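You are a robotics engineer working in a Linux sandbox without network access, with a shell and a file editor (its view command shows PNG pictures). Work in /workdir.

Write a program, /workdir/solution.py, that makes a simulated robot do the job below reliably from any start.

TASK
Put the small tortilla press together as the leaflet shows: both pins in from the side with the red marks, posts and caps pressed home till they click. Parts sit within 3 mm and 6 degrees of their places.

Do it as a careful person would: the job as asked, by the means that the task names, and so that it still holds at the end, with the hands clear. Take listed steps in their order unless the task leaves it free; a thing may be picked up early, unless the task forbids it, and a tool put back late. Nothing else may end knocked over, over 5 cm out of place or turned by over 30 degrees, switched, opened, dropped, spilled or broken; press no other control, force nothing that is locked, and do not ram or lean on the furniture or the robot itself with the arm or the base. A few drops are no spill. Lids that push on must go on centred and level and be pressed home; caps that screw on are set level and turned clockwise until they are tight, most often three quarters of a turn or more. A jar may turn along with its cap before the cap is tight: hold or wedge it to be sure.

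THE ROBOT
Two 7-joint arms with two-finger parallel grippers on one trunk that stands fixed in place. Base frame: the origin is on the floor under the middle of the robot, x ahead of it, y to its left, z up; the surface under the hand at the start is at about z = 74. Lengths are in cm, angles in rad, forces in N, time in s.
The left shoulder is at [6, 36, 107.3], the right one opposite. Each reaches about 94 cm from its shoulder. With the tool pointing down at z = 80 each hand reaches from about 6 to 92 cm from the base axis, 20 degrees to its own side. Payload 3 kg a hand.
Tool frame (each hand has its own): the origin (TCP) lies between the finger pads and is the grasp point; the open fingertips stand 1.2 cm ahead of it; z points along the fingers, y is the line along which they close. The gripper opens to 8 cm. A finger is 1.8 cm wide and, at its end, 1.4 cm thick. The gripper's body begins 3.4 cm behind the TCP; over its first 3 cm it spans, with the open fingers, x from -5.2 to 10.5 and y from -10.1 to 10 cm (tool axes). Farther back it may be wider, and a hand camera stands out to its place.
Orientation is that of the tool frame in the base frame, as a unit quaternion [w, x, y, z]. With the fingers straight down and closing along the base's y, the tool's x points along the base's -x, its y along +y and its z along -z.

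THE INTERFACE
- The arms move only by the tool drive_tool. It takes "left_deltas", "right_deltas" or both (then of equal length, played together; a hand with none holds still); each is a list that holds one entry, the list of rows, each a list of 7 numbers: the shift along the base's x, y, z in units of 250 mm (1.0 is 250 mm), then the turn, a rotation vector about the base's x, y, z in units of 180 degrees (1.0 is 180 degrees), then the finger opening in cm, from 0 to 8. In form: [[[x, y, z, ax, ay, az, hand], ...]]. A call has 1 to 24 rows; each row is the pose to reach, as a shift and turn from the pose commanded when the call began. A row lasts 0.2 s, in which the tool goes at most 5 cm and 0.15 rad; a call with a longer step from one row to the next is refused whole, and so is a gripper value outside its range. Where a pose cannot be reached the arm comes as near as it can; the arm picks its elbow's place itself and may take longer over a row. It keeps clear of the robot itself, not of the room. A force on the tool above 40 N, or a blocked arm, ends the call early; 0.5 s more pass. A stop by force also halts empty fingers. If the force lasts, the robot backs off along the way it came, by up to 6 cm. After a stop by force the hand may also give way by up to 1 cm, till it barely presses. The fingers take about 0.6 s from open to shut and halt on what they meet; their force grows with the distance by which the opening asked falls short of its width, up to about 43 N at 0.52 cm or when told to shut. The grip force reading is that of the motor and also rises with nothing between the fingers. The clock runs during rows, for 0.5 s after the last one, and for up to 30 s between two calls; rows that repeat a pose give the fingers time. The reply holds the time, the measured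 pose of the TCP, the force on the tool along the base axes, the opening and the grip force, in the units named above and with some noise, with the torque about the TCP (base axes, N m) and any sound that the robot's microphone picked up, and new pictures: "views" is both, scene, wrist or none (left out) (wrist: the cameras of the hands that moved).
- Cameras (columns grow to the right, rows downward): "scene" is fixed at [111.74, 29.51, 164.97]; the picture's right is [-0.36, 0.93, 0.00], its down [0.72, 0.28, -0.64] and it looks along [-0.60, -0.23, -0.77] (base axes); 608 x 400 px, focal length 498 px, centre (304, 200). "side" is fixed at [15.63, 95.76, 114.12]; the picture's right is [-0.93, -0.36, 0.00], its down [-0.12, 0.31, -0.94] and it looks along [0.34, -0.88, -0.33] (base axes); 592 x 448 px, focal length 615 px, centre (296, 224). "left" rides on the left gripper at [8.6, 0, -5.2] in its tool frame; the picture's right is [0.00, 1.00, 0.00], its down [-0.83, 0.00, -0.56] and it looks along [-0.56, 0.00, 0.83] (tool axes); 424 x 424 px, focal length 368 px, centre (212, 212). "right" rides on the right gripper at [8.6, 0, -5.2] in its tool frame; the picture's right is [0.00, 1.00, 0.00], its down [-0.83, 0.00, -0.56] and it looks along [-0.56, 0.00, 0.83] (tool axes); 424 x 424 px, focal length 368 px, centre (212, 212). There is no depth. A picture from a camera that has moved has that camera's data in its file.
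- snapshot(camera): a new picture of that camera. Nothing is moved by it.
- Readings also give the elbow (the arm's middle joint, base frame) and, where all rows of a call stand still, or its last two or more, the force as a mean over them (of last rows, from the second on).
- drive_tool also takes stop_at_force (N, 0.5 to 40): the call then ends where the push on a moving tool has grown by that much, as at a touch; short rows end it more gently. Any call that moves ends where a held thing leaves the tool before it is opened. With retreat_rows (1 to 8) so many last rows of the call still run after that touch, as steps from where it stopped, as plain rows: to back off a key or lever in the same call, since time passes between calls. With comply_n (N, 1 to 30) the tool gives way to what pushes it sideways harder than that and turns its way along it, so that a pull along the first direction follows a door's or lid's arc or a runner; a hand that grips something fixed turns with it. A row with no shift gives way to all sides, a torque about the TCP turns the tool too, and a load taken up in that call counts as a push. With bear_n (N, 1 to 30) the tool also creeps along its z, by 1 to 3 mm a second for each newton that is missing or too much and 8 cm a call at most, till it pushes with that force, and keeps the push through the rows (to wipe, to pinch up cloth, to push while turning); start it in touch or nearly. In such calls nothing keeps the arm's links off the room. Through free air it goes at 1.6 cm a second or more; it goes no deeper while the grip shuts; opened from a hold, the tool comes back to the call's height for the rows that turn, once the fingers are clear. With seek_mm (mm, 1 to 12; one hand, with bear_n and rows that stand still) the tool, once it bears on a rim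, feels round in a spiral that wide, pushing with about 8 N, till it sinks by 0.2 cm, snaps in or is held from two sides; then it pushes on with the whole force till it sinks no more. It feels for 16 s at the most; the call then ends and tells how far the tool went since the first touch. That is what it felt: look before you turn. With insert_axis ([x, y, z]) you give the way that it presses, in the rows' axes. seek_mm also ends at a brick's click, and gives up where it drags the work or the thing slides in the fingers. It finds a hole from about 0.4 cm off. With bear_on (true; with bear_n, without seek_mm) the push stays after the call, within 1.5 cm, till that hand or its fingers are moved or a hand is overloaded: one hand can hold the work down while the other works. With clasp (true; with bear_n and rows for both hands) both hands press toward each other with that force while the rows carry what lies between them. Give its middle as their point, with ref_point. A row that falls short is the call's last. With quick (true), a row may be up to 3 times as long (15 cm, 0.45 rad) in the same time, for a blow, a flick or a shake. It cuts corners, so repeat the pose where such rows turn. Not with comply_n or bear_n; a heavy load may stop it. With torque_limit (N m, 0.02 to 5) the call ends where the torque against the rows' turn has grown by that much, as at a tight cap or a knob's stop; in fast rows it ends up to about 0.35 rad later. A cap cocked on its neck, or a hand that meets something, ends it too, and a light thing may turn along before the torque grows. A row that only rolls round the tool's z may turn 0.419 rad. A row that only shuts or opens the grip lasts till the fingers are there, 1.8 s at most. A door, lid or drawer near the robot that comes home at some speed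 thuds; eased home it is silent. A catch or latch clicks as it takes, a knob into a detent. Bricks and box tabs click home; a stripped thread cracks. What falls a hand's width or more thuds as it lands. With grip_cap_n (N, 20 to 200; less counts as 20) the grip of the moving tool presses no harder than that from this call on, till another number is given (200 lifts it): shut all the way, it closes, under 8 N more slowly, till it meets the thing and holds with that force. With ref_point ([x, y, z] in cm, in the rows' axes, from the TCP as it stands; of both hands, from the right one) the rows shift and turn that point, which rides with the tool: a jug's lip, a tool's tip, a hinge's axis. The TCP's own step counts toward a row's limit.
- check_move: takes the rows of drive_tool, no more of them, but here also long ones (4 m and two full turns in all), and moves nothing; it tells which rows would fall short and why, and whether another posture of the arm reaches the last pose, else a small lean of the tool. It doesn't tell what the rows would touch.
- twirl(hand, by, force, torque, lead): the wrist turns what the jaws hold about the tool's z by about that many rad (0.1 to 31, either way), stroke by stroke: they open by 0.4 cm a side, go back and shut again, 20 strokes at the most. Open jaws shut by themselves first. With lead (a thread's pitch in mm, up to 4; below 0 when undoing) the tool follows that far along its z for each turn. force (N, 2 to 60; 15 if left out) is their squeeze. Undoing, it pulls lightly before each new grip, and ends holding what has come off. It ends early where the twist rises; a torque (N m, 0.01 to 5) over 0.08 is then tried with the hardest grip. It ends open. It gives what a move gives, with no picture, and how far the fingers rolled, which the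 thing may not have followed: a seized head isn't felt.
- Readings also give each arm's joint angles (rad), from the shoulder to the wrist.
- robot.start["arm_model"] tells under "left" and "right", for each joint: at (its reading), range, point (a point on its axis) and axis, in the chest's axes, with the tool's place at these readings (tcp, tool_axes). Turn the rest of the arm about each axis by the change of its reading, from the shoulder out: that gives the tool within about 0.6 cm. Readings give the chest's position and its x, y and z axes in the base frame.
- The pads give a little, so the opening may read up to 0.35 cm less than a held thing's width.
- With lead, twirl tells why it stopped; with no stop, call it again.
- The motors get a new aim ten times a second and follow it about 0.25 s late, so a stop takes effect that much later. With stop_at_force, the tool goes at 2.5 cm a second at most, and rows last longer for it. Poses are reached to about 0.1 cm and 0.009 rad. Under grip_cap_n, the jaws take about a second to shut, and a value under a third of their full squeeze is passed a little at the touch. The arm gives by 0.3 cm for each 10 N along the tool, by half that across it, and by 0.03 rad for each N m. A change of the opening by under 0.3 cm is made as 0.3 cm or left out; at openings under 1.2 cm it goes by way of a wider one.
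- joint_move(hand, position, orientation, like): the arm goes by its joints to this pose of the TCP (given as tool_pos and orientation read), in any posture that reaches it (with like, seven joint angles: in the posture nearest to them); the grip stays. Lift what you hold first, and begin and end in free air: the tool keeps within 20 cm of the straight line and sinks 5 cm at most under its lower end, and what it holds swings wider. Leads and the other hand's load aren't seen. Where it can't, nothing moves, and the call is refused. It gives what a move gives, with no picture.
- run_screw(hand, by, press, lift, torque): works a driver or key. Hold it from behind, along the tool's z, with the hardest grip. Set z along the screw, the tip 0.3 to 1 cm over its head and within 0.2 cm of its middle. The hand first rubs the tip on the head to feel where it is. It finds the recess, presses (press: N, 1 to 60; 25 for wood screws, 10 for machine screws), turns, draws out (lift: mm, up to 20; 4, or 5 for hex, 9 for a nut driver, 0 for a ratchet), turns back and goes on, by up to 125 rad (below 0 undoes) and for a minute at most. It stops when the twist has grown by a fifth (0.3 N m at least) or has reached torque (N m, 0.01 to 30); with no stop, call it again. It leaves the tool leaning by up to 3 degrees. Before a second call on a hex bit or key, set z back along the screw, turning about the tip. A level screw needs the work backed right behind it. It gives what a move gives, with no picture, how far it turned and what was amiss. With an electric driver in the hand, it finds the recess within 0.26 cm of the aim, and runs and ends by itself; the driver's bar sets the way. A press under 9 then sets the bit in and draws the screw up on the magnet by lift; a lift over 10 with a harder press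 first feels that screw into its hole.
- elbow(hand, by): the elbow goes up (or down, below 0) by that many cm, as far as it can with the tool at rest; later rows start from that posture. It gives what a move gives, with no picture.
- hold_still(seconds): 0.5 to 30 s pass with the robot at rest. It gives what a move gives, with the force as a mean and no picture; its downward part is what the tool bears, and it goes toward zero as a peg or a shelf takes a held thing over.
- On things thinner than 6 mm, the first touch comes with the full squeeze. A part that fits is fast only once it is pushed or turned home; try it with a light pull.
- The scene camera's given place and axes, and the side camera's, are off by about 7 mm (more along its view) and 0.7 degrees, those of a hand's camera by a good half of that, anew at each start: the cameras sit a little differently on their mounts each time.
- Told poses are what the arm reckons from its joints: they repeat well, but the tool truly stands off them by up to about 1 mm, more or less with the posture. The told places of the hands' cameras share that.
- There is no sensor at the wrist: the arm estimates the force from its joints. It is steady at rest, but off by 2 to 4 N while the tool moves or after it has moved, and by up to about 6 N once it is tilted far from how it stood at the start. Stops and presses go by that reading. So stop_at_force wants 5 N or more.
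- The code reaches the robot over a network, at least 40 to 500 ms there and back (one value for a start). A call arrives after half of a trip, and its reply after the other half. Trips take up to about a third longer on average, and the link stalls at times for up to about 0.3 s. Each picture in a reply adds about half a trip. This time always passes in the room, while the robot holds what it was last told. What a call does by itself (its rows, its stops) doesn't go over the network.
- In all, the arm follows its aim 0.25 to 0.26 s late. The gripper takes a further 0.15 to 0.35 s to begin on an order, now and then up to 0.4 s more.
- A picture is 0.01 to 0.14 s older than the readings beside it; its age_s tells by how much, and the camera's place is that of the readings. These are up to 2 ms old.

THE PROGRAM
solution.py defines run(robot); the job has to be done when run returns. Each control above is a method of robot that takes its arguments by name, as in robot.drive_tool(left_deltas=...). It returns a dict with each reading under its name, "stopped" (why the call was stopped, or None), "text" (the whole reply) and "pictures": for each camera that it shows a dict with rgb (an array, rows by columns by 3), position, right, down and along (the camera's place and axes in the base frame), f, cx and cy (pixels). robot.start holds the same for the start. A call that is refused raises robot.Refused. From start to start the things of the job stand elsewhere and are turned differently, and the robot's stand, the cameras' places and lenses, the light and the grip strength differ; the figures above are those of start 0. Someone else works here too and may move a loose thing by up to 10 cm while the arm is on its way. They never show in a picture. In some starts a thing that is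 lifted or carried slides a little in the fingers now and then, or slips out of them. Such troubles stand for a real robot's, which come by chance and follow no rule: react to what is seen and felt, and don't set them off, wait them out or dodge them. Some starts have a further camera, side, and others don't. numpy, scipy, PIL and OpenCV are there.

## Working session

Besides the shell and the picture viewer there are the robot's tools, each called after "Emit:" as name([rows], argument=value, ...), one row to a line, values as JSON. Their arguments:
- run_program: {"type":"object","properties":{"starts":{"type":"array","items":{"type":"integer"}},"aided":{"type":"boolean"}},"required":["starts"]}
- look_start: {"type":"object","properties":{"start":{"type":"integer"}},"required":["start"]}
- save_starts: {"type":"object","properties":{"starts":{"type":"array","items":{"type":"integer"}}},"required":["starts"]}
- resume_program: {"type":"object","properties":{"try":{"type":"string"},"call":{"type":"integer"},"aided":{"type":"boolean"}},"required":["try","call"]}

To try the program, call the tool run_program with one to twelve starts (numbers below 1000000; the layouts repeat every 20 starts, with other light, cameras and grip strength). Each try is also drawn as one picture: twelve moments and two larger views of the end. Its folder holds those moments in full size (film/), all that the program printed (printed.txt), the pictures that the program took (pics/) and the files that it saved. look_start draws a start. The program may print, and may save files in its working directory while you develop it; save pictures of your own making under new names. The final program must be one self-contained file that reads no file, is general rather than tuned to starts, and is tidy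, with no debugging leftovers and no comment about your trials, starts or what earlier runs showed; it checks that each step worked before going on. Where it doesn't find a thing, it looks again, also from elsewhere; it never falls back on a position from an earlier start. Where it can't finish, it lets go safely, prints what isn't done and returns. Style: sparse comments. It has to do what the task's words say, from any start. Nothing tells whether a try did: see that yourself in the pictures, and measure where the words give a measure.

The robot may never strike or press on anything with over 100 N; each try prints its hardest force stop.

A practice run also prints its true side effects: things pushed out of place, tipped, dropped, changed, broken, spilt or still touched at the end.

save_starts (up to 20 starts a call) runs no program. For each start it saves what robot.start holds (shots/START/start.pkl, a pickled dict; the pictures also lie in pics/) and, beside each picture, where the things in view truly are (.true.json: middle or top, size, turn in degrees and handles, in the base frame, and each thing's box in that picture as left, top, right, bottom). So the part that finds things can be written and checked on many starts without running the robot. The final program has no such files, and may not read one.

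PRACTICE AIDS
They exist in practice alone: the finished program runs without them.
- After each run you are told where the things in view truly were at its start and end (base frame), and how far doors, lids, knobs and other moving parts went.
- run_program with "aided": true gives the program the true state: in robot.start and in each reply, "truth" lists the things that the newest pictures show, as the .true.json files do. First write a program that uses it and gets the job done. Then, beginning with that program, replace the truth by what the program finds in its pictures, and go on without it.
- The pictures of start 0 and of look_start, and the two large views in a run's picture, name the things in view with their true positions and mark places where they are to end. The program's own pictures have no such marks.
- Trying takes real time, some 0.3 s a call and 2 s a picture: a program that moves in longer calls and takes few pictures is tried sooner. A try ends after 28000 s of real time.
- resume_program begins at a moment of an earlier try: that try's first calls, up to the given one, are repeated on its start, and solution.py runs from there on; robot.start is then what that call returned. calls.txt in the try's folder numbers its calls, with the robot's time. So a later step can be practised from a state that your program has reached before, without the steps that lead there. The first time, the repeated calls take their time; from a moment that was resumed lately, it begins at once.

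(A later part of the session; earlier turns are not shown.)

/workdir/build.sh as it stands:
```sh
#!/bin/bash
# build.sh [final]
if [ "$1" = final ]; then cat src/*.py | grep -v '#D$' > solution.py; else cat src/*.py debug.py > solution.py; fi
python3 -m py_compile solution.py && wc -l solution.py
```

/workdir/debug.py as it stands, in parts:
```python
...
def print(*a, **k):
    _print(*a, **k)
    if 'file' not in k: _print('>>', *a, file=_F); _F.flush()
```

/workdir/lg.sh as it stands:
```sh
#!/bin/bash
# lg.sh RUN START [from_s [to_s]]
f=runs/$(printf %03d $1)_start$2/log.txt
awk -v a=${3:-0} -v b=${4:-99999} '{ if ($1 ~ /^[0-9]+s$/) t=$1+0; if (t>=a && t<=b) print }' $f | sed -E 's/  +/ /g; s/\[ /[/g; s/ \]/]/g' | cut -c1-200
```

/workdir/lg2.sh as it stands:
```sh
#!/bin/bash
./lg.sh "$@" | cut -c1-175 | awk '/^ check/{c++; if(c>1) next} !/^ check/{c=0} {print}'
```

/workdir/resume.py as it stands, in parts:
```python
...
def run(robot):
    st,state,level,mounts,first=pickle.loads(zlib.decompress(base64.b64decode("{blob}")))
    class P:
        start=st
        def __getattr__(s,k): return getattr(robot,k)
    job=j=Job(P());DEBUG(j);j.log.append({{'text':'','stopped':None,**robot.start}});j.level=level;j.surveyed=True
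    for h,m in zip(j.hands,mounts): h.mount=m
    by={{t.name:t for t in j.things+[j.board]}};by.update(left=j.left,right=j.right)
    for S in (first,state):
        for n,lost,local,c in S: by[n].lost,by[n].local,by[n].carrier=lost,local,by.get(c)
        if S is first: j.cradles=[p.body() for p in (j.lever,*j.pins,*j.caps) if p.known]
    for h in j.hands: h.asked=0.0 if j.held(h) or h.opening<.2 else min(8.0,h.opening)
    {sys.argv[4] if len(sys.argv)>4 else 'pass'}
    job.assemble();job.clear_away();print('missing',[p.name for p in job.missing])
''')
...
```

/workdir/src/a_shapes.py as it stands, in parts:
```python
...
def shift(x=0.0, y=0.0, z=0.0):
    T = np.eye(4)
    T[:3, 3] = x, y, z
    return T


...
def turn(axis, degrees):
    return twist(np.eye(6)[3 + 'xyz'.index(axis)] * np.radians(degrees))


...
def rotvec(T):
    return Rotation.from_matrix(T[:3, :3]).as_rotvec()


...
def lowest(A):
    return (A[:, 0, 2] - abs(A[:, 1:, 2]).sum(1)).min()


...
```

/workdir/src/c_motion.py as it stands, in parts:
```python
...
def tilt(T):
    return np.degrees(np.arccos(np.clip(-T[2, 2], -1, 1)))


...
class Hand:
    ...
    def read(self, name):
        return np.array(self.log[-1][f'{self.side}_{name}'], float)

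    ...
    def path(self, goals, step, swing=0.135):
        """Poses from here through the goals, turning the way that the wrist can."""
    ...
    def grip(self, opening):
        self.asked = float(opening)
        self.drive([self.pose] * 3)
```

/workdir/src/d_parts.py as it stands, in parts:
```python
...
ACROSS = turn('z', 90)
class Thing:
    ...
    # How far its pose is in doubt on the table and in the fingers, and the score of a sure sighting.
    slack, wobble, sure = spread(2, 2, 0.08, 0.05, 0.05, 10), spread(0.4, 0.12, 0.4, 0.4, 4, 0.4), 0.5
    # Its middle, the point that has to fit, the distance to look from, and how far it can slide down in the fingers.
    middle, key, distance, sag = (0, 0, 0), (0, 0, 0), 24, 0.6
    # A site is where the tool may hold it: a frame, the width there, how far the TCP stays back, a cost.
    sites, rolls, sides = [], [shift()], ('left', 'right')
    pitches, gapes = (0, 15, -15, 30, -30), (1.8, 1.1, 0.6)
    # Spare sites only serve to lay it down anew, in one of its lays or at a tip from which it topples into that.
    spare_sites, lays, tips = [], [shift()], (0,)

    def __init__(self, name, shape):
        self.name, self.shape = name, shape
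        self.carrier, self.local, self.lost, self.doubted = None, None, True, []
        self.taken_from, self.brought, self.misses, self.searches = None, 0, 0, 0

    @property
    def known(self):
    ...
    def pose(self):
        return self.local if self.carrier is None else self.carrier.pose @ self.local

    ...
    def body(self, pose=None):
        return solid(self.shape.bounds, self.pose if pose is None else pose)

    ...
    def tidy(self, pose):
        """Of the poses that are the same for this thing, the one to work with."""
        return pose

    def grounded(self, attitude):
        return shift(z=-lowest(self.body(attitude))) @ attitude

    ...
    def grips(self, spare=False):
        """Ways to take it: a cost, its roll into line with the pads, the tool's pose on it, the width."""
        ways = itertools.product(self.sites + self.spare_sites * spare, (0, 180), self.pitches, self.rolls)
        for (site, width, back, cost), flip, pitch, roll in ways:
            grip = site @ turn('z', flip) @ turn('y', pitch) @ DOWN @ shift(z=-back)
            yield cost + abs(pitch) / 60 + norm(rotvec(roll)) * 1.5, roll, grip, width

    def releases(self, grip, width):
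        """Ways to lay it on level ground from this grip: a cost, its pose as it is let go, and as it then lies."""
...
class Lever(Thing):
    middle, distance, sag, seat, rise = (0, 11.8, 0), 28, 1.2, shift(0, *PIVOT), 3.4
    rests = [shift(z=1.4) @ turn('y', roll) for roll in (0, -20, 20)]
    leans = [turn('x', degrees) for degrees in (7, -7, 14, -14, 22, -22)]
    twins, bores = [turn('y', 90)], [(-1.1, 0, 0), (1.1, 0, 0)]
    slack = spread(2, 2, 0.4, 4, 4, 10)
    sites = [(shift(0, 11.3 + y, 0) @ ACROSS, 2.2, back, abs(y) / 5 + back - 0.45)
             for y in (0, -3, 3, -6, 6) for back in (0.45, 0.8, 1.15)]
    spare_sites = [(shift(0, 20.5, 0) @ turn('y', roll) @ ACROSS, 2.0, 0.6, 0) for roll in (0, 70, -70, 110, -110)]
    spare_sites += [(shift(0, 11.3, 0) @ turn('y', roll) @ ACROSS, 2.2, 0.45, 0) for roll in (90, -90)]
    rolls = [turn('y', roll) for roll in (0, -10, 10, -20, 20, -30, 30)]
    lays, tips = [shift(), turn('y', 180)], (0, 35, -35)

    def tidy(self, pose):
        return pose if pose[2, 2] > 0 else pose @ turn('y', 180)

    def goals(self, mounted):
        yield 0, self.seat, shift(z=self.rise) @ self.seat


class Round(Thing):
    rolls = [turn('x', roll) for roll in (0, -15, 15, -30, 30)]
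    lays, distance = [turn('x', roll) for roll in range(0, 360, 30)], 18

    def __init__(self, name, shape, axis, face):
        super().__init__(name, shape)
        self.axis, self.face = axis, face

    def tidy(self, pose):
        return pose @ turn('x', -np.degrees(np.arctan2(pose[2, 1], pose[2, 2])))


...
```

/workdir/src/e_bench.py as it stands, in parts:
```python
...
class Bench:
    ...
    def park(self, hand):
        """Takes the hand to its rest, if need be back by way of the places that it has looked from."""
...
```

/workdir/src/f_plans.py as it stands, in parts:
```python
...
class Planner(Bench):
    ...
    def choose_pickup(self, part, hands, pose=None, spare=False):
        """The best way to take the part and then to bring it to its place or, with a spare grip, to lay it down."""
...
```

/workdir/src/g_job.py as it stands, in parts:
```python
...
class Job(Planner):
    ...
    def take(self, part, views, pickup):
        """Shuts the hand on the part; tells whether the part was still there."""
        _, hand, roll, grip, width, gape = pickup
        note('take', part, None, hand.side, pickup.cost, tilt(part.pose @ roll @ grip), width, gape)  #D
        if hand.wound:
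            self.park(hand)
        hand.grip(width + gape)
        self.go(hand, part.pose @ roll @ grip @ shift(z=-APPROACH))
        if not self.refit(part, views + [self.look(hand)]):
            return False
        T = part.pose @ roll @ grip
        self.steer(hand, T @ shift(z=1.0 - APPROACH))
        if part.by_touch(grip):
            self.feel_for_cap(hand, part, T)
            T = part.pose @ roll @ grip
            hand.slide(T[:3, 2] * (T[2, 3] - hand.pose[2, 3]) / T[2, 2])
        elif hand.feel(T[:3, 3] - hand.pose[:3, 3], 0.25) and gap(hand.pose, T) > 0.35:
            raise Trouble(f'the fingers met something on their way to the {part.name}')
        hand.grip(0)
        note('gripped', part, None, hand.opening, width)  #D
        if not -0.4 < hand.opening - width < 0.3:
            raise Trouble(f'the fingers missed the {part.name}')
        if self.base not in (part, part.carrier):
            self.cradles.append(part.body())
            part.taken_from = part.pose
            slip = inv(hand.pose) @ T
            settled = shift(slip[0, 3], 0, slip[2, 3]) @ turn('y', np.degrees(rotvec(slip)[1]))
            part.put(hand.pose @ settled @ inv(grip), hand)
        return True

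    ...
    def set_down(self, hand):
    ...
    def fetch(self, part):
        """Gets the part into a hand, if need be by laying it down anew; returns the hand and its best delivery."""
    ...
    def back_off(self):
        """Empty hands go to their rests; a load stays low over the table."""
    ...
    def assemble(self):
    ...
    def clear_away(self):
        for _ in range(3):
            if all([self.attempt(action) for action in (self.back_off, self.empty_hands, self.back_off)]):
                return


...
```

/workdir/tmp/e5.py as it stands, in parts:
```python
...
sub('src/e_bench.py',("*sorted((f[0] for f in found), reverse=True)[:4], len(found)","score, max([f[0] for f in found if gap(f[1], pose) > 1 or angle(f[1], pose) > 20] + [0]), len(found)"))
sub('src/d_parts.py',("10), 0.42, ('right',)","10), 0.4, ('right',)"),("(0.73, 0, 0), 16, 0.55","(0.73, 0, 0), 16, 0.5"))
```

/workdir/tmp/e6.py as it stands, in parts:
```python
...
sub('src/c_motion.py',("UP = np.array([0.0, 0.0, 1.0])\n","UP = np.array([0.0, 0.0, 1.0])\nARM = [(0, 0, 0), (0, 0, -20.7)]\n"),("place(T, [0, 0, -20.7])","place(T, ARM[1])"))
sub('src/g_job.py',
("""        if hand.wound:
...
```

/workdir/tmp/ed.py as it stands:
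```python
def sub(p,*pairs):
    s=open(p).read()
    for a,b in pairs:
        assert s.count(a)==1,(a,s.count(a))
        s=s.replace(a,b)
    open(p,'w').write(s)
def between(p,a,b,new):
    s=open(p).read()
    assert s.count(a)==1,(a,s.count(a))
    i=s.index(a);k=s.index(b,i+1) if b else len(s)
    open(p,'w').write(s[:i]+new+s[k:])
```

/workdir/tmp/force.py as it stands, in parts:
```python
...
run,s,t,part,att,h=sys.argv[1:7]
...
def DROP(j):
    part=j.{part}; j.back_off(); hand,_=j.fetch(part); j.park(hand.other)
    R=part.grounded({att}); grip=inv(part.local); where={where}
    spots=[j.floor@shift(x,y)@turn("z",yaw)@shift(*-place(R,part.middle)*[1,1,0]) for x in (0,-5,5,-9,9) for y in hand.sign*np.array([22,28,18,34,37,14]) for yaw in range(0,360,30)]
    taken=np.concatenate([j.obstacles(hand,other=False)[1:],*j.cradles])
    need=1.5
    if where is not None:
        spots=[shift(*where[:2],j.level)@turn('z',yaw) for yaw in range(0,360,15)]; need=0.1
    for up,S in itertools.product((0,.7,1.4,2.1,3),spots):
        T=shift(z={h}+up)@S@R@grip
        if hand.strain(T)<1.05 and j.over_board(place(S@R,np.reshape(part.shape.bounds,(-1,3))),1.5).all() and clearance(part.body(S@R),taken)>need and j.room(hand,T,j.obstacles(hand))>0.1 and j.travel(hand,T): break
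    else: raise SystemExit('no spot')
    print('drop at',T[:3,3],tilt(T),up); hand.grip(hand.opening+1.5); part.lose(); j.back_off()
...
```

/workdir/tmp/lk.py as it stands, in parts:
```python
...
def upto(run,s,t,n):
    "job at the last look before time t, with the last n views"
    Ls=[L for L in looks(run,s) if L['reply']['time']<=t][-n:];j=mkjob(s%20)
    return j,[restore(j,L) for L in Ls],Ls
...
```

Emit:
resume_program(try="036_start49", call=45, aided=true)

```text
start 49: the program crashed; ended at 114 s after 6 calls; force stops 0; side effects: none; picture: runs/046_start49/film.png
truly, at the start (base frame, cm): press base middle [55.6, 12.3, 77.7], turned -90.0 degrees; press lid middle [56.5, 45.6, 76.9], turned -89.0 degrees; press lever middle [70.6, -2.2, 76.6], turned 6.0 degrees; long hinge pin middle [58.4, -13.8, 76.2], turned -180.0 degrees; short lever pin middle [51.4, -15.5, 76.2], turned -180.0 degrees; press post middle [45.3, 26.3, 79.2], turned -90.0 degrees; press post middle [45.4, -1.7, 79.2], turned -90.0 degrees; pin cap middle [58.4, 31.3, 76.4], turned 0.0 degrees; pin cap middle [51.4, 31.3, 76.4], turned 0.0 degrees; grey work board middle [56.4, 12.3, 75.1], turned -90.0 degrees; tortilla press leaflet middle [86.5, 9.2, 87.3], turned -91.0 degrees
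truly, at the end (base frame, cm): press base middle [55.6, 12.3, 77.7], turned -90.0 degrees; press lid middle [56.5, 45.6, 76.9], turned -89.0 degrees; press lever middle [70.6, -2.2, 76.6], turned 6.0 degrees; long hinge pin middle [58.4, -13.8, 76.2], turned -180.0 degrees; short lever pin middle [51.4, -15.5, 76.2], turned -180.0 degrees; press post middle [45.3, 26.3, 79.2], turned -90.0 degrees; press post middle [45.4, -1.7, 79.2], turned -90.0 degrees; pin cap middle [58.4, 31.3, 76.4], turned 0.0 degrees; pin cap middle [51.4, 31.3, 76.4], turned 0.0 degrees
[]
Traceback (most recent call last):
  File "solution.py", line 1978, in run
    print([p.name for p in j.neighbours(j.posts[1])]); j.back_off(); j.make_room(j.posts[1]); j.clear_away(); return
                                                                     ~~~~~~~~~~~^^^^^^^^^^^^
  File "solution.py", line 1580, in make_room
    raise Trouble(f'there is no way to take the {part.name}')
<run_path>.Trouble: there is no way to take the second post
```

```bash
cd /workdir && ./lg2.sh 46 49 | cut -c1-150 | head -36; python3 tmp/force.py 36 49 586 "lever" "turn('y',36)" 1.5; sed -i 's/    job.assemble();job.clear_away();print(.missing.*/    job.parts=job.parts[:6];job.straighten=lambda p:0;job.assemble();job.clear_away()/' solution.py
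```

```text
>> []
1963 solution.py
try 036_start49 call 266 time 583.4
```

Emit:
resume_program(try="036_start49", call=266, aided=true)

```text
start 49: the program ran to its end; ended at 761 s after 90 calls; force stops 0; side effects: none; picture: runs/047_start49/film.png
truly, at the start (base frame, cm): press base middle [55.6, 12.3, 77.7], turned -90.0 degrees; press lid middle [56.5, 45.6, 76.9], turned -89.0 degrees; press lever middle [70.6, -2.2, 76.6], turned 6.0 degrees; long hinge pin middle [58.4, -13.8, 76.2], turned -180.0 degrees; short lever pin middle [51.4, -15.5, 76.2], turned -180.0 degrees; press post middle [45.3, 26.3, 79.2], turned -90.0 degrees; press post middle [45.4, -1.7, 79.2], turned -90.0 degrees; pin cap middle [58.4, 31.3, 76.4], turned 0.0 degrees; pin cap middle [51.4, 31.3, 76.4], turned 0.0 degrees; grey work board middle [56.4, 12.3, 75.1], turned -90.0 degrees; tortilla press leaflet middle [86.5, 9.2, 87.3], turned -91.0 degrees
truly, at the end (base frame, cm): press base middle [55.6, 12.4, 77.7], turned -90.0 degrees; press lid middle [57.9, 12.4, 79.7], turned -90.0 degrees; press lever middle [58.5, 12.4, 82.6], turned -90.0 degrees; long hinge pin middle [65.4, 12.2, 79.0], turned -180.0 degrees; short lever pin middle [51.4, -15.5, 76.2], turned -180.0 degrees; press post middle [46.6, 14.4, 80.3], turned -89.0 degrees; press post middle [46.6, 10.2, 80.3], turned -90.0 degrees; pin cap middle [65.3, 18.4, 79.0], turned 0.0 degrees; pin cap middle [51.4, 31.3, 76.4], turned 0.0 degrees
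drop at [ 56.96 -24.01  79.81] 35.92210387273926 0.7
```

```bash
cd /workdir && grep -E "find|face" runs/047_start49/log.txt | cut -c1-130; python3 tmp/force.py 36 49 586 "lever" "turn('y',49)" 3.5; sed -i 's/    job.assemble();job.clear_away();print(.missing.*/    job.parts=job.parts[:6];job.straighten=lambda p:0;job.assemble();job.clear_away()/' solution.py
```

```text
602s find lever @[70.32 -2.2  76.38] 6 1.04 0.83 31  ERR [ 0.02 -0.    0.08] tilt 0
602s face lever  0.51 -0.39 
658s find lever @[ 56.67 -24.61  76.48] 90 0.89 0.68 32  ERR [0.07 0.09 0.18] tilt 0
678s find lever @[ 56.63 -24.63  76.35] 90 0.92 0.60 31  ERR [0.03 0.07 0.05] tilt 0
678s face lever  0.30 -0.39 
1963 solution.py
try 036_start49 call 266 time 583.4
```

Emit:
resume_program(try="036_start49", call=266, aided=true)

```text
start 49: the program ran to its end; ended at 766 s after 91 calls; force stops 0; side effects: none; picture: runs/048_start49/film.png
truly, at the start (base frame, cm): press base middle [55.6, 12.3, 77.7], turned -90.0 degrees; press lid middle [56.5, 45.6, 76.9], turned -89.0 degrees; press lever middle [70.6, -2.2, 76.6], turned 6.0 degrees; long hinge pin middle [58.4, -13.8, 76.2], turned -180.0 degrees; short lever pin middle [51.4, -15.5, 76.2], turned -180.0 degrees; press post middle [45.3, 26.3, 79.2], turned -90.0 degrees; press post middle [45.4, -1.7, 79.2], turned -90.0 degrees; pin cap middle [58.4, 31.3, 76.4], turned 0.0 degrees; pin cap middle [51.4, 31.3, 76.4], turned 0.0 degrees; grey work board middle [56.4, 12.3, 75.1], turned -90.0 degrees; tortilla press leaflet middle [86.5, 9.2, 87.3], turned -91.0 degrees
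truly, at the end (base frame, cm): press base middle [55.6, 12.4, 77.7], turned -90.0 degrees; press lid middle [57.9, 12.4, 79.7], turned -90.0 degrees; press lever middle [58.4, 12.4, 82.6], turned -90.0 degrees; long hinge pin middle [65.4, 12.2, 79.0], turned -180.0 degrees; short lever pin middle [51.4, -15.5, 76.2], turned -180.0 degrees; press post middle [46.6, 14.4, 80.3], turned -89.0 degrees; press post middle [46.6, 10.2, 80.3], turned -90.0 degrees; pin cap middle [65.3, 18.4, 79.0], turned 0.0 degrees; pin cap middle [51.4, 31.3, 76.4], turned 0.0 degrees
drop at [ 57.09 -23.95  81.58] 48.921426089526726 0.7
```

```bash
cd /workdir && ./lg2.sh 48 49 | cut -c1-150 | tail -n +7 | head -40; python3 resume.py 36 49 111 'j.back_off(); N=j.neighbours; j.neighbours=lambda p:[j.caps[1]] if p is j.posts[1] else N(p); j.make_room(j.posts[1]); j.clear_away(); return'
```

```text
631s gripped lever 2.18 2.20 
>> drop at [57.09 -23.95 81.58] 48.921426089526726 0.7
662s study lever 2 27 0.05 0.06 0.10 
662s find lever @[56.71 -24.24 76.58] 91 0.89 0.68 32 ERR [0.01 0.06 0.28] tilt 0
682s study lever 2 55 0.03 0.02 0.03 
682s find lever @[56.7 -24.26 76.36] 90 0.90 0.59 31 ERR [-0. 0.04 0.06] tilt 0
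682s face lever 0.30 -0.38 
682s take lever right 1.29 0.18 2.20 1.80 
694s refit lever @[56.7 -24.27 76.37] 91 0.76 0.84 ERR [-0. 0.03 0.07] tilt 0
701s gripped lever 2.18 2.20 
 check left fall short: row 3 (row 3: the arm would meet the other arm; short by 8.3 cm and 0.035 rad; no clear posture reaches the last pose 
723s study lever 2 1 0.06 0.04 0.04 
728s see base @[55.59 12.32 77.97] -90 0.54 0.54 0.02 ERR [-0.01 -0.08 0.07] tilt 0
728s held lever @[58.37 12.36 86.06] -90 0.66 72 [-0.02 0.04 0.05 | 0.0 0.1 0.1] ERR [-0.03 -0.04 0.06] tilt 1
728s goal lever [0.00 -9.80 7.40 | 0.0 0.0 0.0] 
735s probe lever 0 0 0 1.28 1.20 1.30 -2.30 
739s laid lever -0.01 0.05 -0.07 
756s study lever 2 65 0.06 0.04 0.06 
756s see base @[55.6 12.37 77.96] -90 0.69 0.70 0.03 ERR [-0. -0.03 0.06] tilt 0
756s refit lever @[58.44 12.37 82.68] -90 0.83 0.80 ERR [0.04 -0.03 0.08] tilt 0
756s checked lever -0.02 0.04 -0.02 0.22 
1963 solution.py
try 036_start49 call 45 time 106.3
```

Emit:
resume_program(try="036_start49", call=45, aided=true)

```text
start 49: the program ran to its end; ended at 171 s after 37 calls; force stops 0; side effects: none; picture: runs/049_start49/film.png
truly, at the start (base frame, cm): press base middle [55.6, 12.3, 77.7], turned -90.0 degrees; press lid middle [56.5, 45.6, 76.9], turned -89.0 degrees; press lever middle [70.6, -2.2, 76.6], turned 6.0 degrees; long hinge pin middle [58.4, -13.8, 76.2], turned -180.0 degrees; short lever pin middle [51.4, -15.5, 76.2], turned -180.0 degrees; press post middle [45.3, 26.3, 79.2], turned -90.0 degrees; press post middle [45.4, -1.7, 79.2], turned -90.0 degrees; pin cap middle [58.4, 31.3, 76.4], turned 0.0 degrees; pin cap middle [51.4, 31.3, 76.4], turned 0.0 degrees; grey work board middle [56.4, 12.3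, 75.1], turned -90.0 degrees; tortilla press leaflet middle [86.5, 9.2, 87.3], turned -91.0 degrees
truly, at the end (base frame, cm): press base middle [55.6, 12.3, 77.7], turned -90.0 degrees; press lid middle [56.5, 45.6, 76.9], turned -89.0 degrees; press lever middle [70.6, -2.2, 76.6], turned 6.0 degrees; long hinge pin middle [58.4, -13.8, 76.2], turned -180.0 degrees; short lever pin middle [51.4, -15.5, 76.2], turned -180.0 degrees; press post middle [45.3, 26.3, 79.2], turned -90.0 degrees; press post middle [45.4, -1.7, 79.2], turned -90.0 degrees; pin cap middle [58.4, 31.3, 76.4], turned 0.0 degrees; pin cap middle [60.5, 24.3, 76.1], turned 0.0 degrees
```

```bash
cd /workdir && python3 tmp/force.py 36 49 586 "lever" "turn('y',66)" 0.8; python3 - <<'EOF'
s=open('/workdir/solution.py').read()
s=s.replace("    job.assemble();job.clear_away();print('missing',[p.name for p in job.missing])","    job.parts=job.parts[:6];job.straighten=lambda p:0;job.assemble();job.clear_away()")
s=s.replace("j.back_off(); hand,_=j.fetch(part); j.park(hand.other)","j.back_off(); hand,_=j.fetch(part); j.park(hand.other); j.set_down(hand); part.sites=[(shift(0,19.5,0)@turn('y',-20)@ACROSS,2.06,0.6,0)];part.rolls=[shift()];part.pitches=(0,); j.deliveries=lambda *a:[(0,shift(),shift())]; hand,_=j.fetch(part); del part.sites,part.rolls,part.pitches,j.deliveries")
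open('/workdir/solution.py','w').write(s)
EOF
```

```text
1963 solution.py
try 036_start49 call 266 time 583.4
```

Emit:
resume_program(try="036_start49", call=266, aided=true)

```text
start 49: the program crashed; ended at 681 s after 44 calls; force stops 0; side effects: tp lever is still touched; picture: runs/050_start49/film.png
truly, at the start (base frame, cm): press base middle [55.6, 12.3, 77.7], turned -90.0 degrees; press lid middle [56.5, 45.6, 76.9], turned -89.0 degrees; press lever middle [70.6, -2.2, 76.6], turned 6.0 degrees; long hinge pin middle [58.4, -13.8, 76.2], turned -180.0 degrees; short lever pin middle [51.4, -15.5, 76.2], turned -180.0 degrees; press post middle [45.3, 26.3, 79.2], turned -90.0 degrees; press post middle [45.4, -1.7, 79.2], turned -90.0 degrees; pin cap middle [58.4, 31.3, 76.4], turned 0.0 degrees; pin cap middle [51.4, 31.3, 76.4], turned 0.0 degrees; grey work board middle [56.4, 12.3, 75.1], turned -90.0 degrees; tortilla press leaflet middle [86.5, 9.2, 87.3], turned -91.0 degrees
truly, at the end (base frame, cm): press base middle [55.6, 12.4, 77.7], turned -90.0 degrees; press lid middle [57.9, 12.4, 79.7], turned -90.0 degrees; press lever middle [44.5, -11.7, 79.3], turned 0.0 degrees; long hinge pin middle [65.4, 12.2, 79.0], turned -180.0 degrees; short lever pin middle [51.4, -15.5, 76.2], turned -180.0 degrees; press post middle [46.6, 14.4, 80.3], turned -89.0 degrees; press post middle [46.6, 10.2, 80.3], turned -90.0 degrees; pin cap middle [65.4, 18.4, 79.0], turned 0.0 degrees; pin cap middle [51.4, 31.3, 76.4], turned 0.0 degrees; grey work board middle [56.4, 12.3, 75.1], turned -90.0 degrees; tortilla press leaflet middle [86.5, 9.2, 87.3], turned -91.0 degrees
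no spot
```

```bash
cd /workdir && ./lg2.sh 50 49 | cut -c1-150 | tail -n +7 | head -50
```

```text
630s gripped lever 2.18 2.20 
632s set down lever @[44.55 -11.63 76.36] 0 [44.57 -23.43 76.35 | 0.1 -0.0 0.1] 0.31 ERR [-25.75 -9.43 0.06] tilt 0
659s study lever 2 54 0.02 0.04 0.03 
659s find lever @[44.61 -11.65 76.34] 0 0.96 0.69 31 ERR [0.01 0.05 0.04] tilt 0
659s face lever 0.30 -0.38 
659s take lever right 0.00 0.14 2.00 1.80 
672s refit lever @[44.61 -11.65 76.34] 0 0.84 0.73 ERR [0.01 0.05 0.04] tilt 0
679s gripped lever 2.03 2.00 
```

```bash
cd /workdir && ./build.sh && cd tmp && cat > t21.py <<'EOF'
from lk import *
j,V,Ls=upto(50,49,660,1)
part=j.lever
for pos,yaw in (((57,-24),90),((45,-11.6),0),((56,35),-90),((68,-20),0)):
  for side in (90,-90):
    T=shift(*pos,j.level)@turn('z',yaw)@shift(0,-11.8,0)@part.grounded(turn('y',side))
    part.put(part.tidy(T))
    p=j.choose_pickup(part,j.hands); q=j.choose_pickup(part,j.hands,spare=True)
    print(pos,yaw,side,p and p.cost, q and (round(q.cost,2),q.hand.side,q.width,q.gape,round(tilt(part.pose@q.roll@q.grip)),q.grip[:3,3],np.degrees(rotvec(q.roll)),[(round(c,2),np.degrees(rotvec(r)).round(),round(lowest(part.body(r)),1)) for c,r,_ in part.releases(q.grip,q.width)]))
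EOF
python3 t21.py
```

```text
1963 solution.py
(57, -24) 90 90 None (np.float64(3.33), 'right', 2.0, 1.8, 0, array([-0.56, 20.5 , -0.21]), array([ 0., 20.,  0.]), [(np.float64(2.81), array([  0., 145.,   0.]), np.float64(1.8))])
(57, -24) 90 -90 None (np.float64(3.33), 'right', 2.0, 1.8, 0, array([ 0.56, 20.5 , -0.21]), array([  0., -20.,   0.]), [(np.float64(2.81), array([  -0., -145.,   -0.]), np.float64(1.8))])
(45, -11.6) 0 90 None (np.float64(3.33), 'right', 2.0, 1.8, 0, array([-0.56, 20.5 , -0.21]), array([ 0., 20.,  0.]), [(np.float64(2.81), array([  0., 145.,   0.]), np.float64(1.8))])
(45, -11.6) 0 -90 None (np.float64(3.33), 'right', 2.0, 1.8, 0, array([ 0.56, 20.5 , -0.21]), array([  0., -20.,   0.]), [(np.float64(2.81), array([  -0., -145.,   -0.]), np.float64(1.8))])
(56, 35) -90 90 None (np.float64(3.33), 'left', 2.0, 1.8, 0, array([-0.56, 20.5 , -0.21]), array([ 0., 20.,  0.]), [(np.float64(2.81), array([  0., 145.,   0.]), np.float64(1.8))])
(56, 35) -90 -90 None (np.float64(3.33), 'left', 2.0, 1.8, 0, array([ 0.56, 20.5 , -0.21]), array([  0., -20.,   0.]), [(np.float64(2.81), array([  -0., -145.,   -0.]), np.float64(1.8))])
(68, -20) 0 90 None (np.float64(3.33), 'right', 2.0, 1.8, 0, array([-0.56, 20.5 , -0.21]), array([ 0., 20.,  0.]), [(np.float64(2.81), array([  0., 145.,   0.]), np.float64(1.8))])
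(68, -20) 0 -90 None (np.float64(3.33), 'right', 2.0, 1.8, 0, array([ 0.56, 20.5 , -0.21]), array([  0., -20.,   0.]), [(np.float64(2.81), array([  -0., -145.,   -0.]), np.float64(1.8))])
```

```bash
cd /workdir && python3 - <<'EOF'
import sys; sys.path.insert(0,'tmp')
from ed import *
sub('src/d_parts.py',
("    spare_sites, lays, tips = [], [shift()], (0,)","    spare_sites, spare_rolls, lays, tips = [], [shift()], [shift()], (0,)"),
('''        ways = itertools.product(self.sites + self.spare_sites * spare, (0, 180), self.pitches, self.rolls)
        for (site, width, back, cost), flip, pitch, roll in ways:
''','''        ways = [*itertools.product(self.sites, self.rolls), *itertools.product(self.spare_sites * spare, self.spare_rolls)]
        for ((site, width, back, cost), roll), flip, pitch in itertools.product(ways, (0, 180), self.pitches):
'''),
('''    spare_sites = [(shift(0, 20.5, 0) @ turn('y', roll) @ ACROSS, 2.0, 0.6, 0) for roll in (0, 70, -70, 110, -110)]
    spare_sites += [(shift(0, 11.3, 0) @ turn('y', roll) @ ACROSS, 2.2, 0.45, 0) for roll in (90, -90)]
''','''    spare_sites = [(shift(0, y, 0) @ turn('y', roll) @ ACROSS, 2.06, 0.9, (y - 19.3) / 5)
                   for y in (19.3, 22.5) for roll in (0, 75, -75, 105, -105)]
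'''),
("lays, tips = [shift(), turn('y', 180)], (0, 35, -35)","lays, tips = [shift(), turn('y', 180)], (0, 33, -33)"),
("    rolls = [turn('x', roll) for roll in (0, -15, 15, -30, 30)]","    rolls = spare_rolls = [turn('x', roll) for roll in (0, -15, 15, -30, 30)]"))
EOF
./build.sh; cd tmp; python3 t21.py
```

```text
1963 solution.py
(57, -24) 90 90 None (np.float64(4.33), 'right', 2.06, 1.1, 15, array([-0.87, 19.3 , -0.23]), array([0., 0., 0.]), [(np.float64(3.93), array([  0., 147.,   0.]), np.float64(2.9))])
(57, -24) 90 -90 None (np.float64(4.33), 'right', 2.06, 1.1, 15, array([ 0.87, 19.3 ,  0.23]), array([0., 0., 0.]), [(np.float64(3.93), array([  0., -33.,   0.]), np.float64(2.9))])
(45, -11.6) 0 90 None (np.float64(4.33), 'right', 2.06, 1.1, 15, array([-0.87, 19.3 , -0.23]), array([0., 0., 0.]), [(np.float64(3.93), array([  0., 147.,   0.]), np.float64(2.9))])
(45, -11.6) 0 -90 None (np.float64(4.33), 'right', 2.06, 1.1, 15, array([ 0.87, 19.3 ,  0.23]), array([0., 0., 0.]), [(np.float64(3.93), array([  0., -33.,   0.]), np.float64(2.9))])
(56, 35) -90 90 None (np.float64(4.33), 'left', 2.06, 1.1, 15, array([-0.87, 19.3 , -0.23]), array([0., 0., 0.]), [(np.float64(3.93), array([  0., 147.,   0.]), np.float64(2.9))])
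(56, 35) -90 -90 None (np.float64(4.33), 'left', 2.06, 1.1, 15, array([ 0.87, 19.3 ,  0.23]), array([0., 0., 0.]), [(np.float64(3.93), array([  0., -33.,   0.]), np.float64(2.9))])
(68, -20) 0 90 None (np.float64(4.33), 'right', 2.06, 1.1, 15, array([-0.87, 19.3 , -0.23]), array([0., 0., 0.]), [(np.float64(3.93), array([  0., 147.,   0.]), np.float64(2.9))])
(68, -20) 0 -90 None (np.float64(4.33), 'right', 2.06, 1.1, 15, array([ 0.87, 19.3 ,  0.23]), array([0., 0., 0.]), [(np.float64(3.93), array([  0., -33.,   0.]), np.float64(2.9))])
```

```bash
cd /workdir && python3 resume.py 36 49 586 'TRICK(j)' && cat >> solution.py <<'EOF'
def TRICK(j):
    j.parts=j.parts[:6];j.straighten=lambda p:0
    j.back_off(); hand,_=j.fetch(j.lever); j.set_down(hand)
    def face(thing,views):
        thing.put(thing.tidy(thing.pose@turn('y',90))); del j.face
    j.face=face
EOF
```

```text
1963 solution.py
try 036_start49 call 266 time 583.4
```

Emit:
resume_program(try="036_start49", call=266, aided=true)

```text
start 49: the program ran to its end; ended at 1527 s after 433 calls; force stops 0; side effects: none; picture: runs/051_start49/film.png
truly, at the start (base frame, cm): press base middle [55.6, 12.3, 77.7], turned -90.0 degrees; press lid middle [56.5, 45.6, 76.9], turned -89.0 degrees; press lever middle [70.6, -2.2, 76.6], turned 6.0 degrees; long hinge pin middle [58.4, -13.8, 76.2], turned -180.0 degrees; short lever pin middle [51.4, -15.5, 76.2], turned -180.0 degrees; press post middle [45.3, 26.3, 79.2], turned -90.0 degrees; press post middle [45.4, -1.7, 79.2], turned -90.0 degrees; pin cap middle [58.4, 31.3, 76.4], turned 0.0 degrees; pin cap middle [51.4, 31.3, 76.4], turned 0.0 degrees; grey work board middle [56.4, 12.3, 75.1], turned -90.0 degrees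; tortilla press leaflet middle [86.5, 9.2, 87.3], turned -91.0 degrees
truly, at the end (base frame, cm): press base middle [55.6, 12.4, 77.7], turned -90.0 degrees; press lid middle [57.9, 12.4, 79.7], turned -90.0 degrees; press lever middle [58.5, 12.3, 82.6], turned 90.0 degrees; long hinge pin middle [65.4, 12.2, 79.0], turned -180.0 degrees; short lever pin middle [51.4, -15.5, 76.2], turned -180.0 degrees; press post middle [46.6, 14.4, 80.3], turned -89.0 degrees; press post middle [46.6, 10.2, 80.3], turned -90.0 degrees; pin cap middle [65.4, 18.4, 79.0], turned 0.0 degrees; pin cap middle [51.4, 31.3, 76.4], turned 1.0 degrees
Trouble: the lever could not be picked up.
Trouble: the fingers met something on their way to the lever.
Trouble: the lever could not be picked up.
missing []
```

```bash
cd /workdir && ./lg2.sh 51 49 | cut -c1-150 | tail -n +7 | head -50
```

```text
629s gripped lever 2.18 2.20 
630s set down lever @[44.55 -11.63 76.36] 0 [44.57 -23.43 76.35 | 0.1 -0.0 0.1] 0.11 ERR [-25.75 -9.43 0.06] tilt 0
658s study lever 2 54 0.02 0.04 0.03 
658s find lever @[44.55 -11.65 76.34] 0 0.98 0.70 31 ERR [0.05 0.05 0.04] tilt 0
658s take lever right 4.50 14.78 2.06 0.60 
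672s refit lever @[44.53 -11.66 76.34] 18 0.53 0.82 ERR [0.03 0.04 0.04] tilt 0
678s gripped lever 1.99 2.06 
680s set down lever @[56.44 36.39 76.44] 90 [68.24 36.42 79.76 | -25.9 25.7 87.4] 42.08 ERR [11.94 48.09 0.14] tilt 0
708s unwind right [-0.1 -0.46 -0.43 2.61 -0.23 0.96 -0.35] 
720s study lever 2 54 0.03 0.02 0.03 
720s find lever @[55.7 38.21 76.4] 104 0.69 0.52 31 ERR [-0. 0.01 0.1] tilt 90
720s face lever -0.17 0.60 
720s take lever left 4.32 13.62 2.06 1.10 
735s refit lever @[55.69 38.22 76.39] 98 0.72 0.71 ERR [-0.01 0.02 0.09] tilt 90
741s gripped lever 1.99 2.06 
743s set down lever @[55.69 38.22 76.39] 98 [67.15 41.02 76.41 | -78.3 61.4 79.8] 13.85 ERR [-0.01 0.02 0.09] tilt 90
765s study lever 2 58 0.03 0.02 0.03 
765s find lever @[55.72 38.07 76.43] 100 0.68 0.64 31 ERR [0.02 0.07 0.13] tilt 90
765s face lever 0.60 -0.38 
765s take lever left 4.07 12.93 2.06 1.80 
777s refit lever @[55.72 38.08 76.41] 98 0.68 0.70 ERR [0.02 0.08 0.11] tilt 90
783s gripped lever 1.99 2.06 
785s set down lever @[55.72 38.08 76.41] 98 [67.23 40.65 76.44 | -77.1 61.7 79.2] 13.35 ERR [0.02 0.08 0.11] tilt 90
806s study lever 2 58 0.03 0.02 0.03 
806s find lever @[55.76 37.9 76.42] 99 0.70 0.65 31 ERR [-0.04 0. 0.12] tilt 90
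806s face lever 0.60 -0.36 
806s take lever left 4.08 13.03 2.06 1.80 
822s refit lever @[55.75 37.92 76.4] 96 0.69 0.68 ERR [-0.05 0.02 0.1] tilt 90
829s gripped lever 1.99 2.06 
831s set down lever @[55.75 37.92 76.4] 96 [67.32 40.24 76.43 | -76.1 62.2 78.5] 13.14 ERR [-0.05 0.02 0.1] tilt 90
852s study lever 2 57 0.03 0.02 0.03 
852s find lever @[55.78 37.76 76.38] 98 0.68 0.63 31 ERR [-0.02 -0.04 0.08] tilt 90
852s face lever 0.60 -0.37 
852s take lever left 4.08 13.01 2.06 1.80 
868s refit lever @[55.78 37.76 76.38] 97 0.69 0.67 ERR [-0.02 -0.04 0.08] tilt 90
875s gripped lever 1.99 2.06 
877s set down lever @[55.78 37.76 76.38] 97 [67.37 39.96 76.40 | -75.8 62.6 78.0] 13.27 ERR [-0.02 -0.04 0.08] tilt 90
898s study lever 2 57 0.03 0.02 0.03 
898s find lever @[55.87 37.46 76.43] 96 0.68 0.63 31 ERR [-0.03 0.06 0.13] tilt 90
898s face lever 0.60 -0.38 
898s take lever left 4.08 13.03 2.06 1.80 
910s refit lever @[55.86 37.47 76.42] 94 0.69 0.70 ERR [-0.04 0.07 0.12] tilt 90
917s gripped lever 1.99 2.06 
919s set down lever @[55.86 37.47 76.42] 94 [67.51 39.34 76.45 | -74.6 63.4 76.8] 13.23 ERR [-0.04 0.07 0.12] tilt 90
944s study lever 2 63 0.03 0.02 0.02 
944s find lever @[55.98 37.23 76.37] 94 0.66 0.63 31 ERR [-0.02 0.03 0.07] tilt 90
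944s face lever 0.58 -0.34 
944s take lever left 4.31 13.44 2.06 1.10 
960s unwind left [-0.21 -0.45 -0.33 2.62 -0.15 0.96 -0.41] 
965s refit lever @[55.96 37.24 76.36] 92 0.69 0.69 ERR [-0.04 0.04 0.06] tilt 90
```

```bash
cd /workdir && ./lg2.sh 51 49 960 | cut -c1-150 | grep -E "take|set down|Trouble|face|held" | head -50; python3 - <<'EOF'
import sys; sys.path.insert(0,'tmp')
from ed import *
sub('src/g_job.py',('''            self.cradles.append(part.body())
''','''            if part.taken_from is None:
                self.cradles.append(part.body())
'''))
EOF
python3 resume.py 36 49 586 'TRICK(j)' && cat >> solution.py <<'EOF'
def TRICK(j):
    j.parts=j.parts[:6];j.straighten=lambda p:0
    j.back_off(); hand,_=j.fetch(j.lever); j.set_down(hand)
    def face(thing,views):
        thing.put(thing.tidy(thing.pose@turn('y',90))); del j.face
    j.face=face
EOF
```

```text
>> Trouble: the lever could not be picked up.
975s set down lever @[55.96 37.24 76.36] 92 [67.64 38.86 76.40 | -73.9 64.2 75.7] 13.46 ERR [-0.04 0.04 0.06] tilt 90
995s face lever 0.60 -0.16 
995s take lever left 4.46 14.53 2.06 1.10 
>> Trouble: the fingers met something on their way to the lever.
1030s face lever 0.60 -0.17 
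1030s take lever left 4.48 14.31 2.06 1.10 
1057s set down lever @[56.03 36.89 76.38] 87 [67.83 37.20 76.40 | -69.5 67.6 70.9] 13.75 ERR [0.03 -0.01 0.08] tilt 90
1082s face lever -0.38 0.60 
1082s take lever left 4.65 13.70 2.06 1.10 
1111s set down lever @[56.02 36.7 76.37] 85 [67.82 36.77 76.40 | -68.5 67.9 70.1] 13.55 ERR [-0.08 0. 0.07] tilt 90
1132s face lever 0.60 -0.19 
1132s take lever left 4.45 13.53 2.06 1.80 
1151s set down lever @[56.12 36.58 76.42] 88 [67.92 36.49 76.42 | -67.9 68.4 69.6] 13.62 ERR [0.02 -0.02 0.12] tilt 90
1172s face lever 0.60 -0.18 
1172s take lever left 4.55 13.74 2.06 1.80 
1200s face lever 0 0.30 
1216s face lever 0.30 0 
1216s take lever left 5.46 13.61 2.06 1.10 
1236s set down lever @[61. 37.99 76.38] 74 [72.79 37.73 76.45 | -67.6 68.7 68.7] 13.73 ERR [-0. -0.01 0.08] tilt 90
1256s face lever 0.60 -0.16 
1256s take lever left 4.69 13.61 2.06 1.10 
>> Trouble: the lever could not be picked up.
1277s set down lever @[60.95 38.07 76.4] 82 [72.74 37.81 76.43 | -67.4 68.7 68.9] 13.63 ERR [-0.05 -0.03 0.1] tilt 90
1297s face lever 0.60 -0.16 
1297s take lever left 4.84 13.63 2.06 1.10 
1316s set down lever @[60.99 37.92 76.39] 81 [72.78 37.50 76.42 | -66.8 68.9 68.3] 13.46 ERR [-0.01 0.02 0.09] tilt 90
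1336s face lever 0.60 -0.15 
1336s take lever left 4.76 13.72 2.06 1.10 
1355s set down lever @[60.99 37.76 76.4] 81 [72.77 37.16 76.43 | -66.3 69.6 67.6] 13.71 ERR [-0.01 0.06 0.1] tilt 90
1375s face lever 0.60 -0.15 
1375s take lever left 4.91 13.66 2.06 1.10 
1399s set down lever @[56.41 48.39 76.45] -90 [44.61 48.36 79.78 | 25.9 25.9 -87.1] 41.92 ERR [-4.69 10.79 0.15] tilt 90
1428s face lever 0.30 -0.33 
1428s take lever left 0.99 0.93 2.20 1.80 
1478s held lever @[58.39 12.26 86.11] -90 0.82 72 [0.06 -0.00 -0.04 | 0.1 -0.2 0.1] ERR [-0.01 -0.04 0.11] tilt 180
1964 solution.py
try 036_start49 call 266 time 583.4
```

Emit:
resume_program(try="036_start49", call=266, aided=true)

```text
start 49: the program ran to its end; ended at 914 s after 149 calls; force stops 0; side effects: none; picture: runs/052_start49/film.png
truly, at the start (base frame, cm): press base middle [55.6, 12.3, 77.7], turned -90.0 degrees; press lid middle [56.5, 45.6, 76.9], turned -89.0 degrees; press lever middle [70.6, -2.2, 76.6], turned 6.0 degrees; long hinge pin middle [58.4, -13.8, 76.2], turned -180.0 degrees; short lever pin middle [51.4, -15.5, 76.2], turned -180.0 degrees; press post middle [45.3, 26.3, 79.2], turned -90.0 degrees; press post middle [45.4, -1.7, 79.2], turned -90.0 degrees; pin cap middle [58.4, 31.3, 76.4], turned 0.0 degrees; pin cap middle [51.4, 31.3, 76.4], turned 0.0 degrees; grey work board middle [56.4, 12.3, 75.1], turned -90.0 degrees; tortilla press leaflet middle [86.5, 9.2, 87.3], turned -91.0 degrees
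truly, at the end (base frame, cm): press base middle [55.6, 12.4, 77.7], turned -90.0 degrees; press lid middle [57.9, 12.4, 79.7], turned -90.0 degrees; press lever middle [58.4, 12.3, 82.6], turned 90.0 degrees; long hinge pin middle [65.4, 12.2, 79.0], turned -180.0 degrees; short lever pin middle [51.4, -15.5, 76.2], turned -180.0 degrees; press post middle [46.6, 14.4, 80.3], turned -89.0 degrees; press post middle [46.6, 10.2, 80.3], turned -90.0 degrees; pin cap middle [65.3, 18.4, 79.0], turned 0.0 degrees; pin cap middle [51.4, 31.3, 76.4], turned 0.0 degrees
missing []
```

```bash
cd /workdir; ./lg2.sh 52 49 | cut -c1-150 | grep -E "take|set down|Trouble|face|held|find" | head -50
```

```text
602s find lever @[70.35 -2.18 76.34] 6 1.04 0.82 31 ERR [0.05 0.02 0.04] tilt 0
602s face lever 0.56 -0.38 
602s take lever right 1.79 10.71 2.20 1.10 
631s set down lever @[44.55 -11.63 76.36] 0 [44.57 -23.43 76.35 | 0.1 -0.0 0.1] 0.16 ERR [-25.75 -9.43 0.06] tilt 0
659s find lever @[44.59 -11.62 76.34] 0 0.99 0.70 31 ERR [-0.01 0.08 0.04] tilt 0
659s take lever right 4.50 14.88 2.06 0.60 
682s set down lever @[56.44 36.39 76.44] 90 [68.24 36.42 79.73 | -25.9 25.7 87.4] 42.08 ERR [11.84 48.09 0.14] tilt 0
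721s find lever @[55.69 38.13 76.38] 104 0.69 0.52 31 ERR [-0.01 0.03 0.08] tilt 90
721s face lever -0.16 0.60 
721s take lever left 4.32 14.23 2.06 1.10 
742s set down lever @[56.44 36.39 76.44] 90 [68.24 36.42 79.83 | -25.9 25.7 87.4] 42.08 ERR [0.74 -1.71 0.14] tilt 90
766s find lever @[55.48 39.66 76.39] 103 0.68 0.51 31 ERR [-0.02 0.06 0.09] tilt 90
766s face lever -0.17 0.60 
783s find lever @[55.49 39.65 76.42] 101 0.68 0.64 31 ERR [-0.01 0.05 0.12] tilt 90
783s face lever 0.60 -0.35 
783s take lever left 4.08 13.09 2.06 1.80 
803s set down lever @[56.44 36.39 76.44] 90 [68.24 36.42 79.79 | -25.9 25.7 87.4] 42.08 ERR [0.94 -3.21 0.14] tilt 90
826s find lever @[55.85 37.73 76.38] 101 0.65 0.47 31 ERR [-0.05 0.03 0.08] tilt 180
826s face lever 0.26 -0.32 
826s take lever left 0.71 0.59 2.20 1.80 
875s held lever @[58.37 12.33 86.04] -90 0.80 72 [-0.03 0.01 -0.02 | 0.1 0.3 0.1] ERR [-0.03 0.03 0.14] tilt 180
```

```bash
cd /workdir && ./build.sh final && awk 'length>120{print FILENAME": "FNR": "length": "$0}' src/*.py | grep -v '#D$'; python3 -m pyflakes solution.py 2>&1 | head; python3 - <<'EOF'
import ast,collections,re
src=open('solution.py').read(); t=ast.parse(src)
names=collections.Counter(re.findall(r'[A-Za-z_]\w*',src))
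for n in ast.walk(t):
    if isinstance(n,(ast.FunctionDef,ast.ClassDef)) and names[n.name]<2: print('unused def',n.name)
    if isinstance(n,ast.Name) and isinstance(n.ctx,ast.Store) and names[n.id]<2: print('unused name',n.id,n.lineno)
    if isinstance(n,ast.Attribute) and isinstance(n.ctx,ast.Store) and names[n.attr]<2: print('unused attr',n.attr,n.lineno)
for f in ast.walk(t):
    if isinstance(f,ast.FunctionDef):
        st={x.id for x in ast.walk(f) if isinstance(x,ast.Name) and isinstance(x.ctx,ast.Store)}|{a.arg for a in f.args.args}
        ld={x.id for x in ast.walk(f) if isinstance(x,ast.Name) and isinstance(x.ctx,ast.Load)}
        u=st-ld-{'_','self'}
        if u: print(f.name,u)
EOF
```

```text
1888 solution.py
src/a_shapes.py: 171: 129:                 found.append(line(n * (start + bevels[0]) + radius * r, n * (end - bevels[1]) + radius * r, 0.02 * r, self.step))
src/a_shapes.py: 236: 123:            ('dark', np.vstack([grid([-6.8, 6.8], [-6.4, 6.2], 2.7), grid([0], [-11, -9], 2.7), grid([-4], [8, 9.5], 5)]))])
src/a_shapes.py: 241: 124:     boxes=[((-8, -7.1, 0), (8, 7.1, 1.95)), ((-2.9, 7.1, 0), (2.9, 10.17, 1.95)), ((-1.5, -3.43, 1.95), (1.5, 4.57, 3.48))],
src/a_shapes.py: 259: 131:     marks=[line((0, -21, 0), (0, 21, 0), (-0.1, 0, 0), 0.6), *(line((0, y, 0), (0, y, 20), (-0.1, 0, 0), 0.6) for y in (-21, 21))],
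src/b_vision.py: 265: 129:             probes += [(point, name, share / len(spots) / len(groups)) for name, spots in groups for point in place(rest, spots)]
src/d_parts.py: 85: 123:         ways = [*itertools.product(self.sites, self.rolls), *itertools.product(self.spare_sites * spare, self.spare_rolls)]
src/d_parts.py: 220: 121:     spare_sites += [(shift(y=y) @ ACROSS, 1.6, back, abs(y) + back - 0.5) for y in (0, -0.5, 0.5) for back in (0.5, 1.5)]
src/e_bench.py: 18: 123:         self.pins = [Pin('long pin', LONG_PIN, HINGE, 5.0, self.lid), Pin('short pin', SHORT_PIN, PIVOT, 2.97, self.lever)]
src/e_bench.py: 54: 127:             routes.setdefault((back, a[2, 3], b[2, 3]), (height + abs(back), [a, shift(-back) @ a, shift(-back) @ b, b, goal]))
src/g_job.py: 461: 121:     print('Not done: ' + ', '.join(part.name for part in job.missing) + '.' if job.missing else 'The press is together.')
python3.13: No module named pyflakes
unused def run
goals {'mounted'}
by_touch {'grip'}
goals {'mounted'}
goals {'mounted'}
goals {'mounted'}
goals {'mounted'}
```

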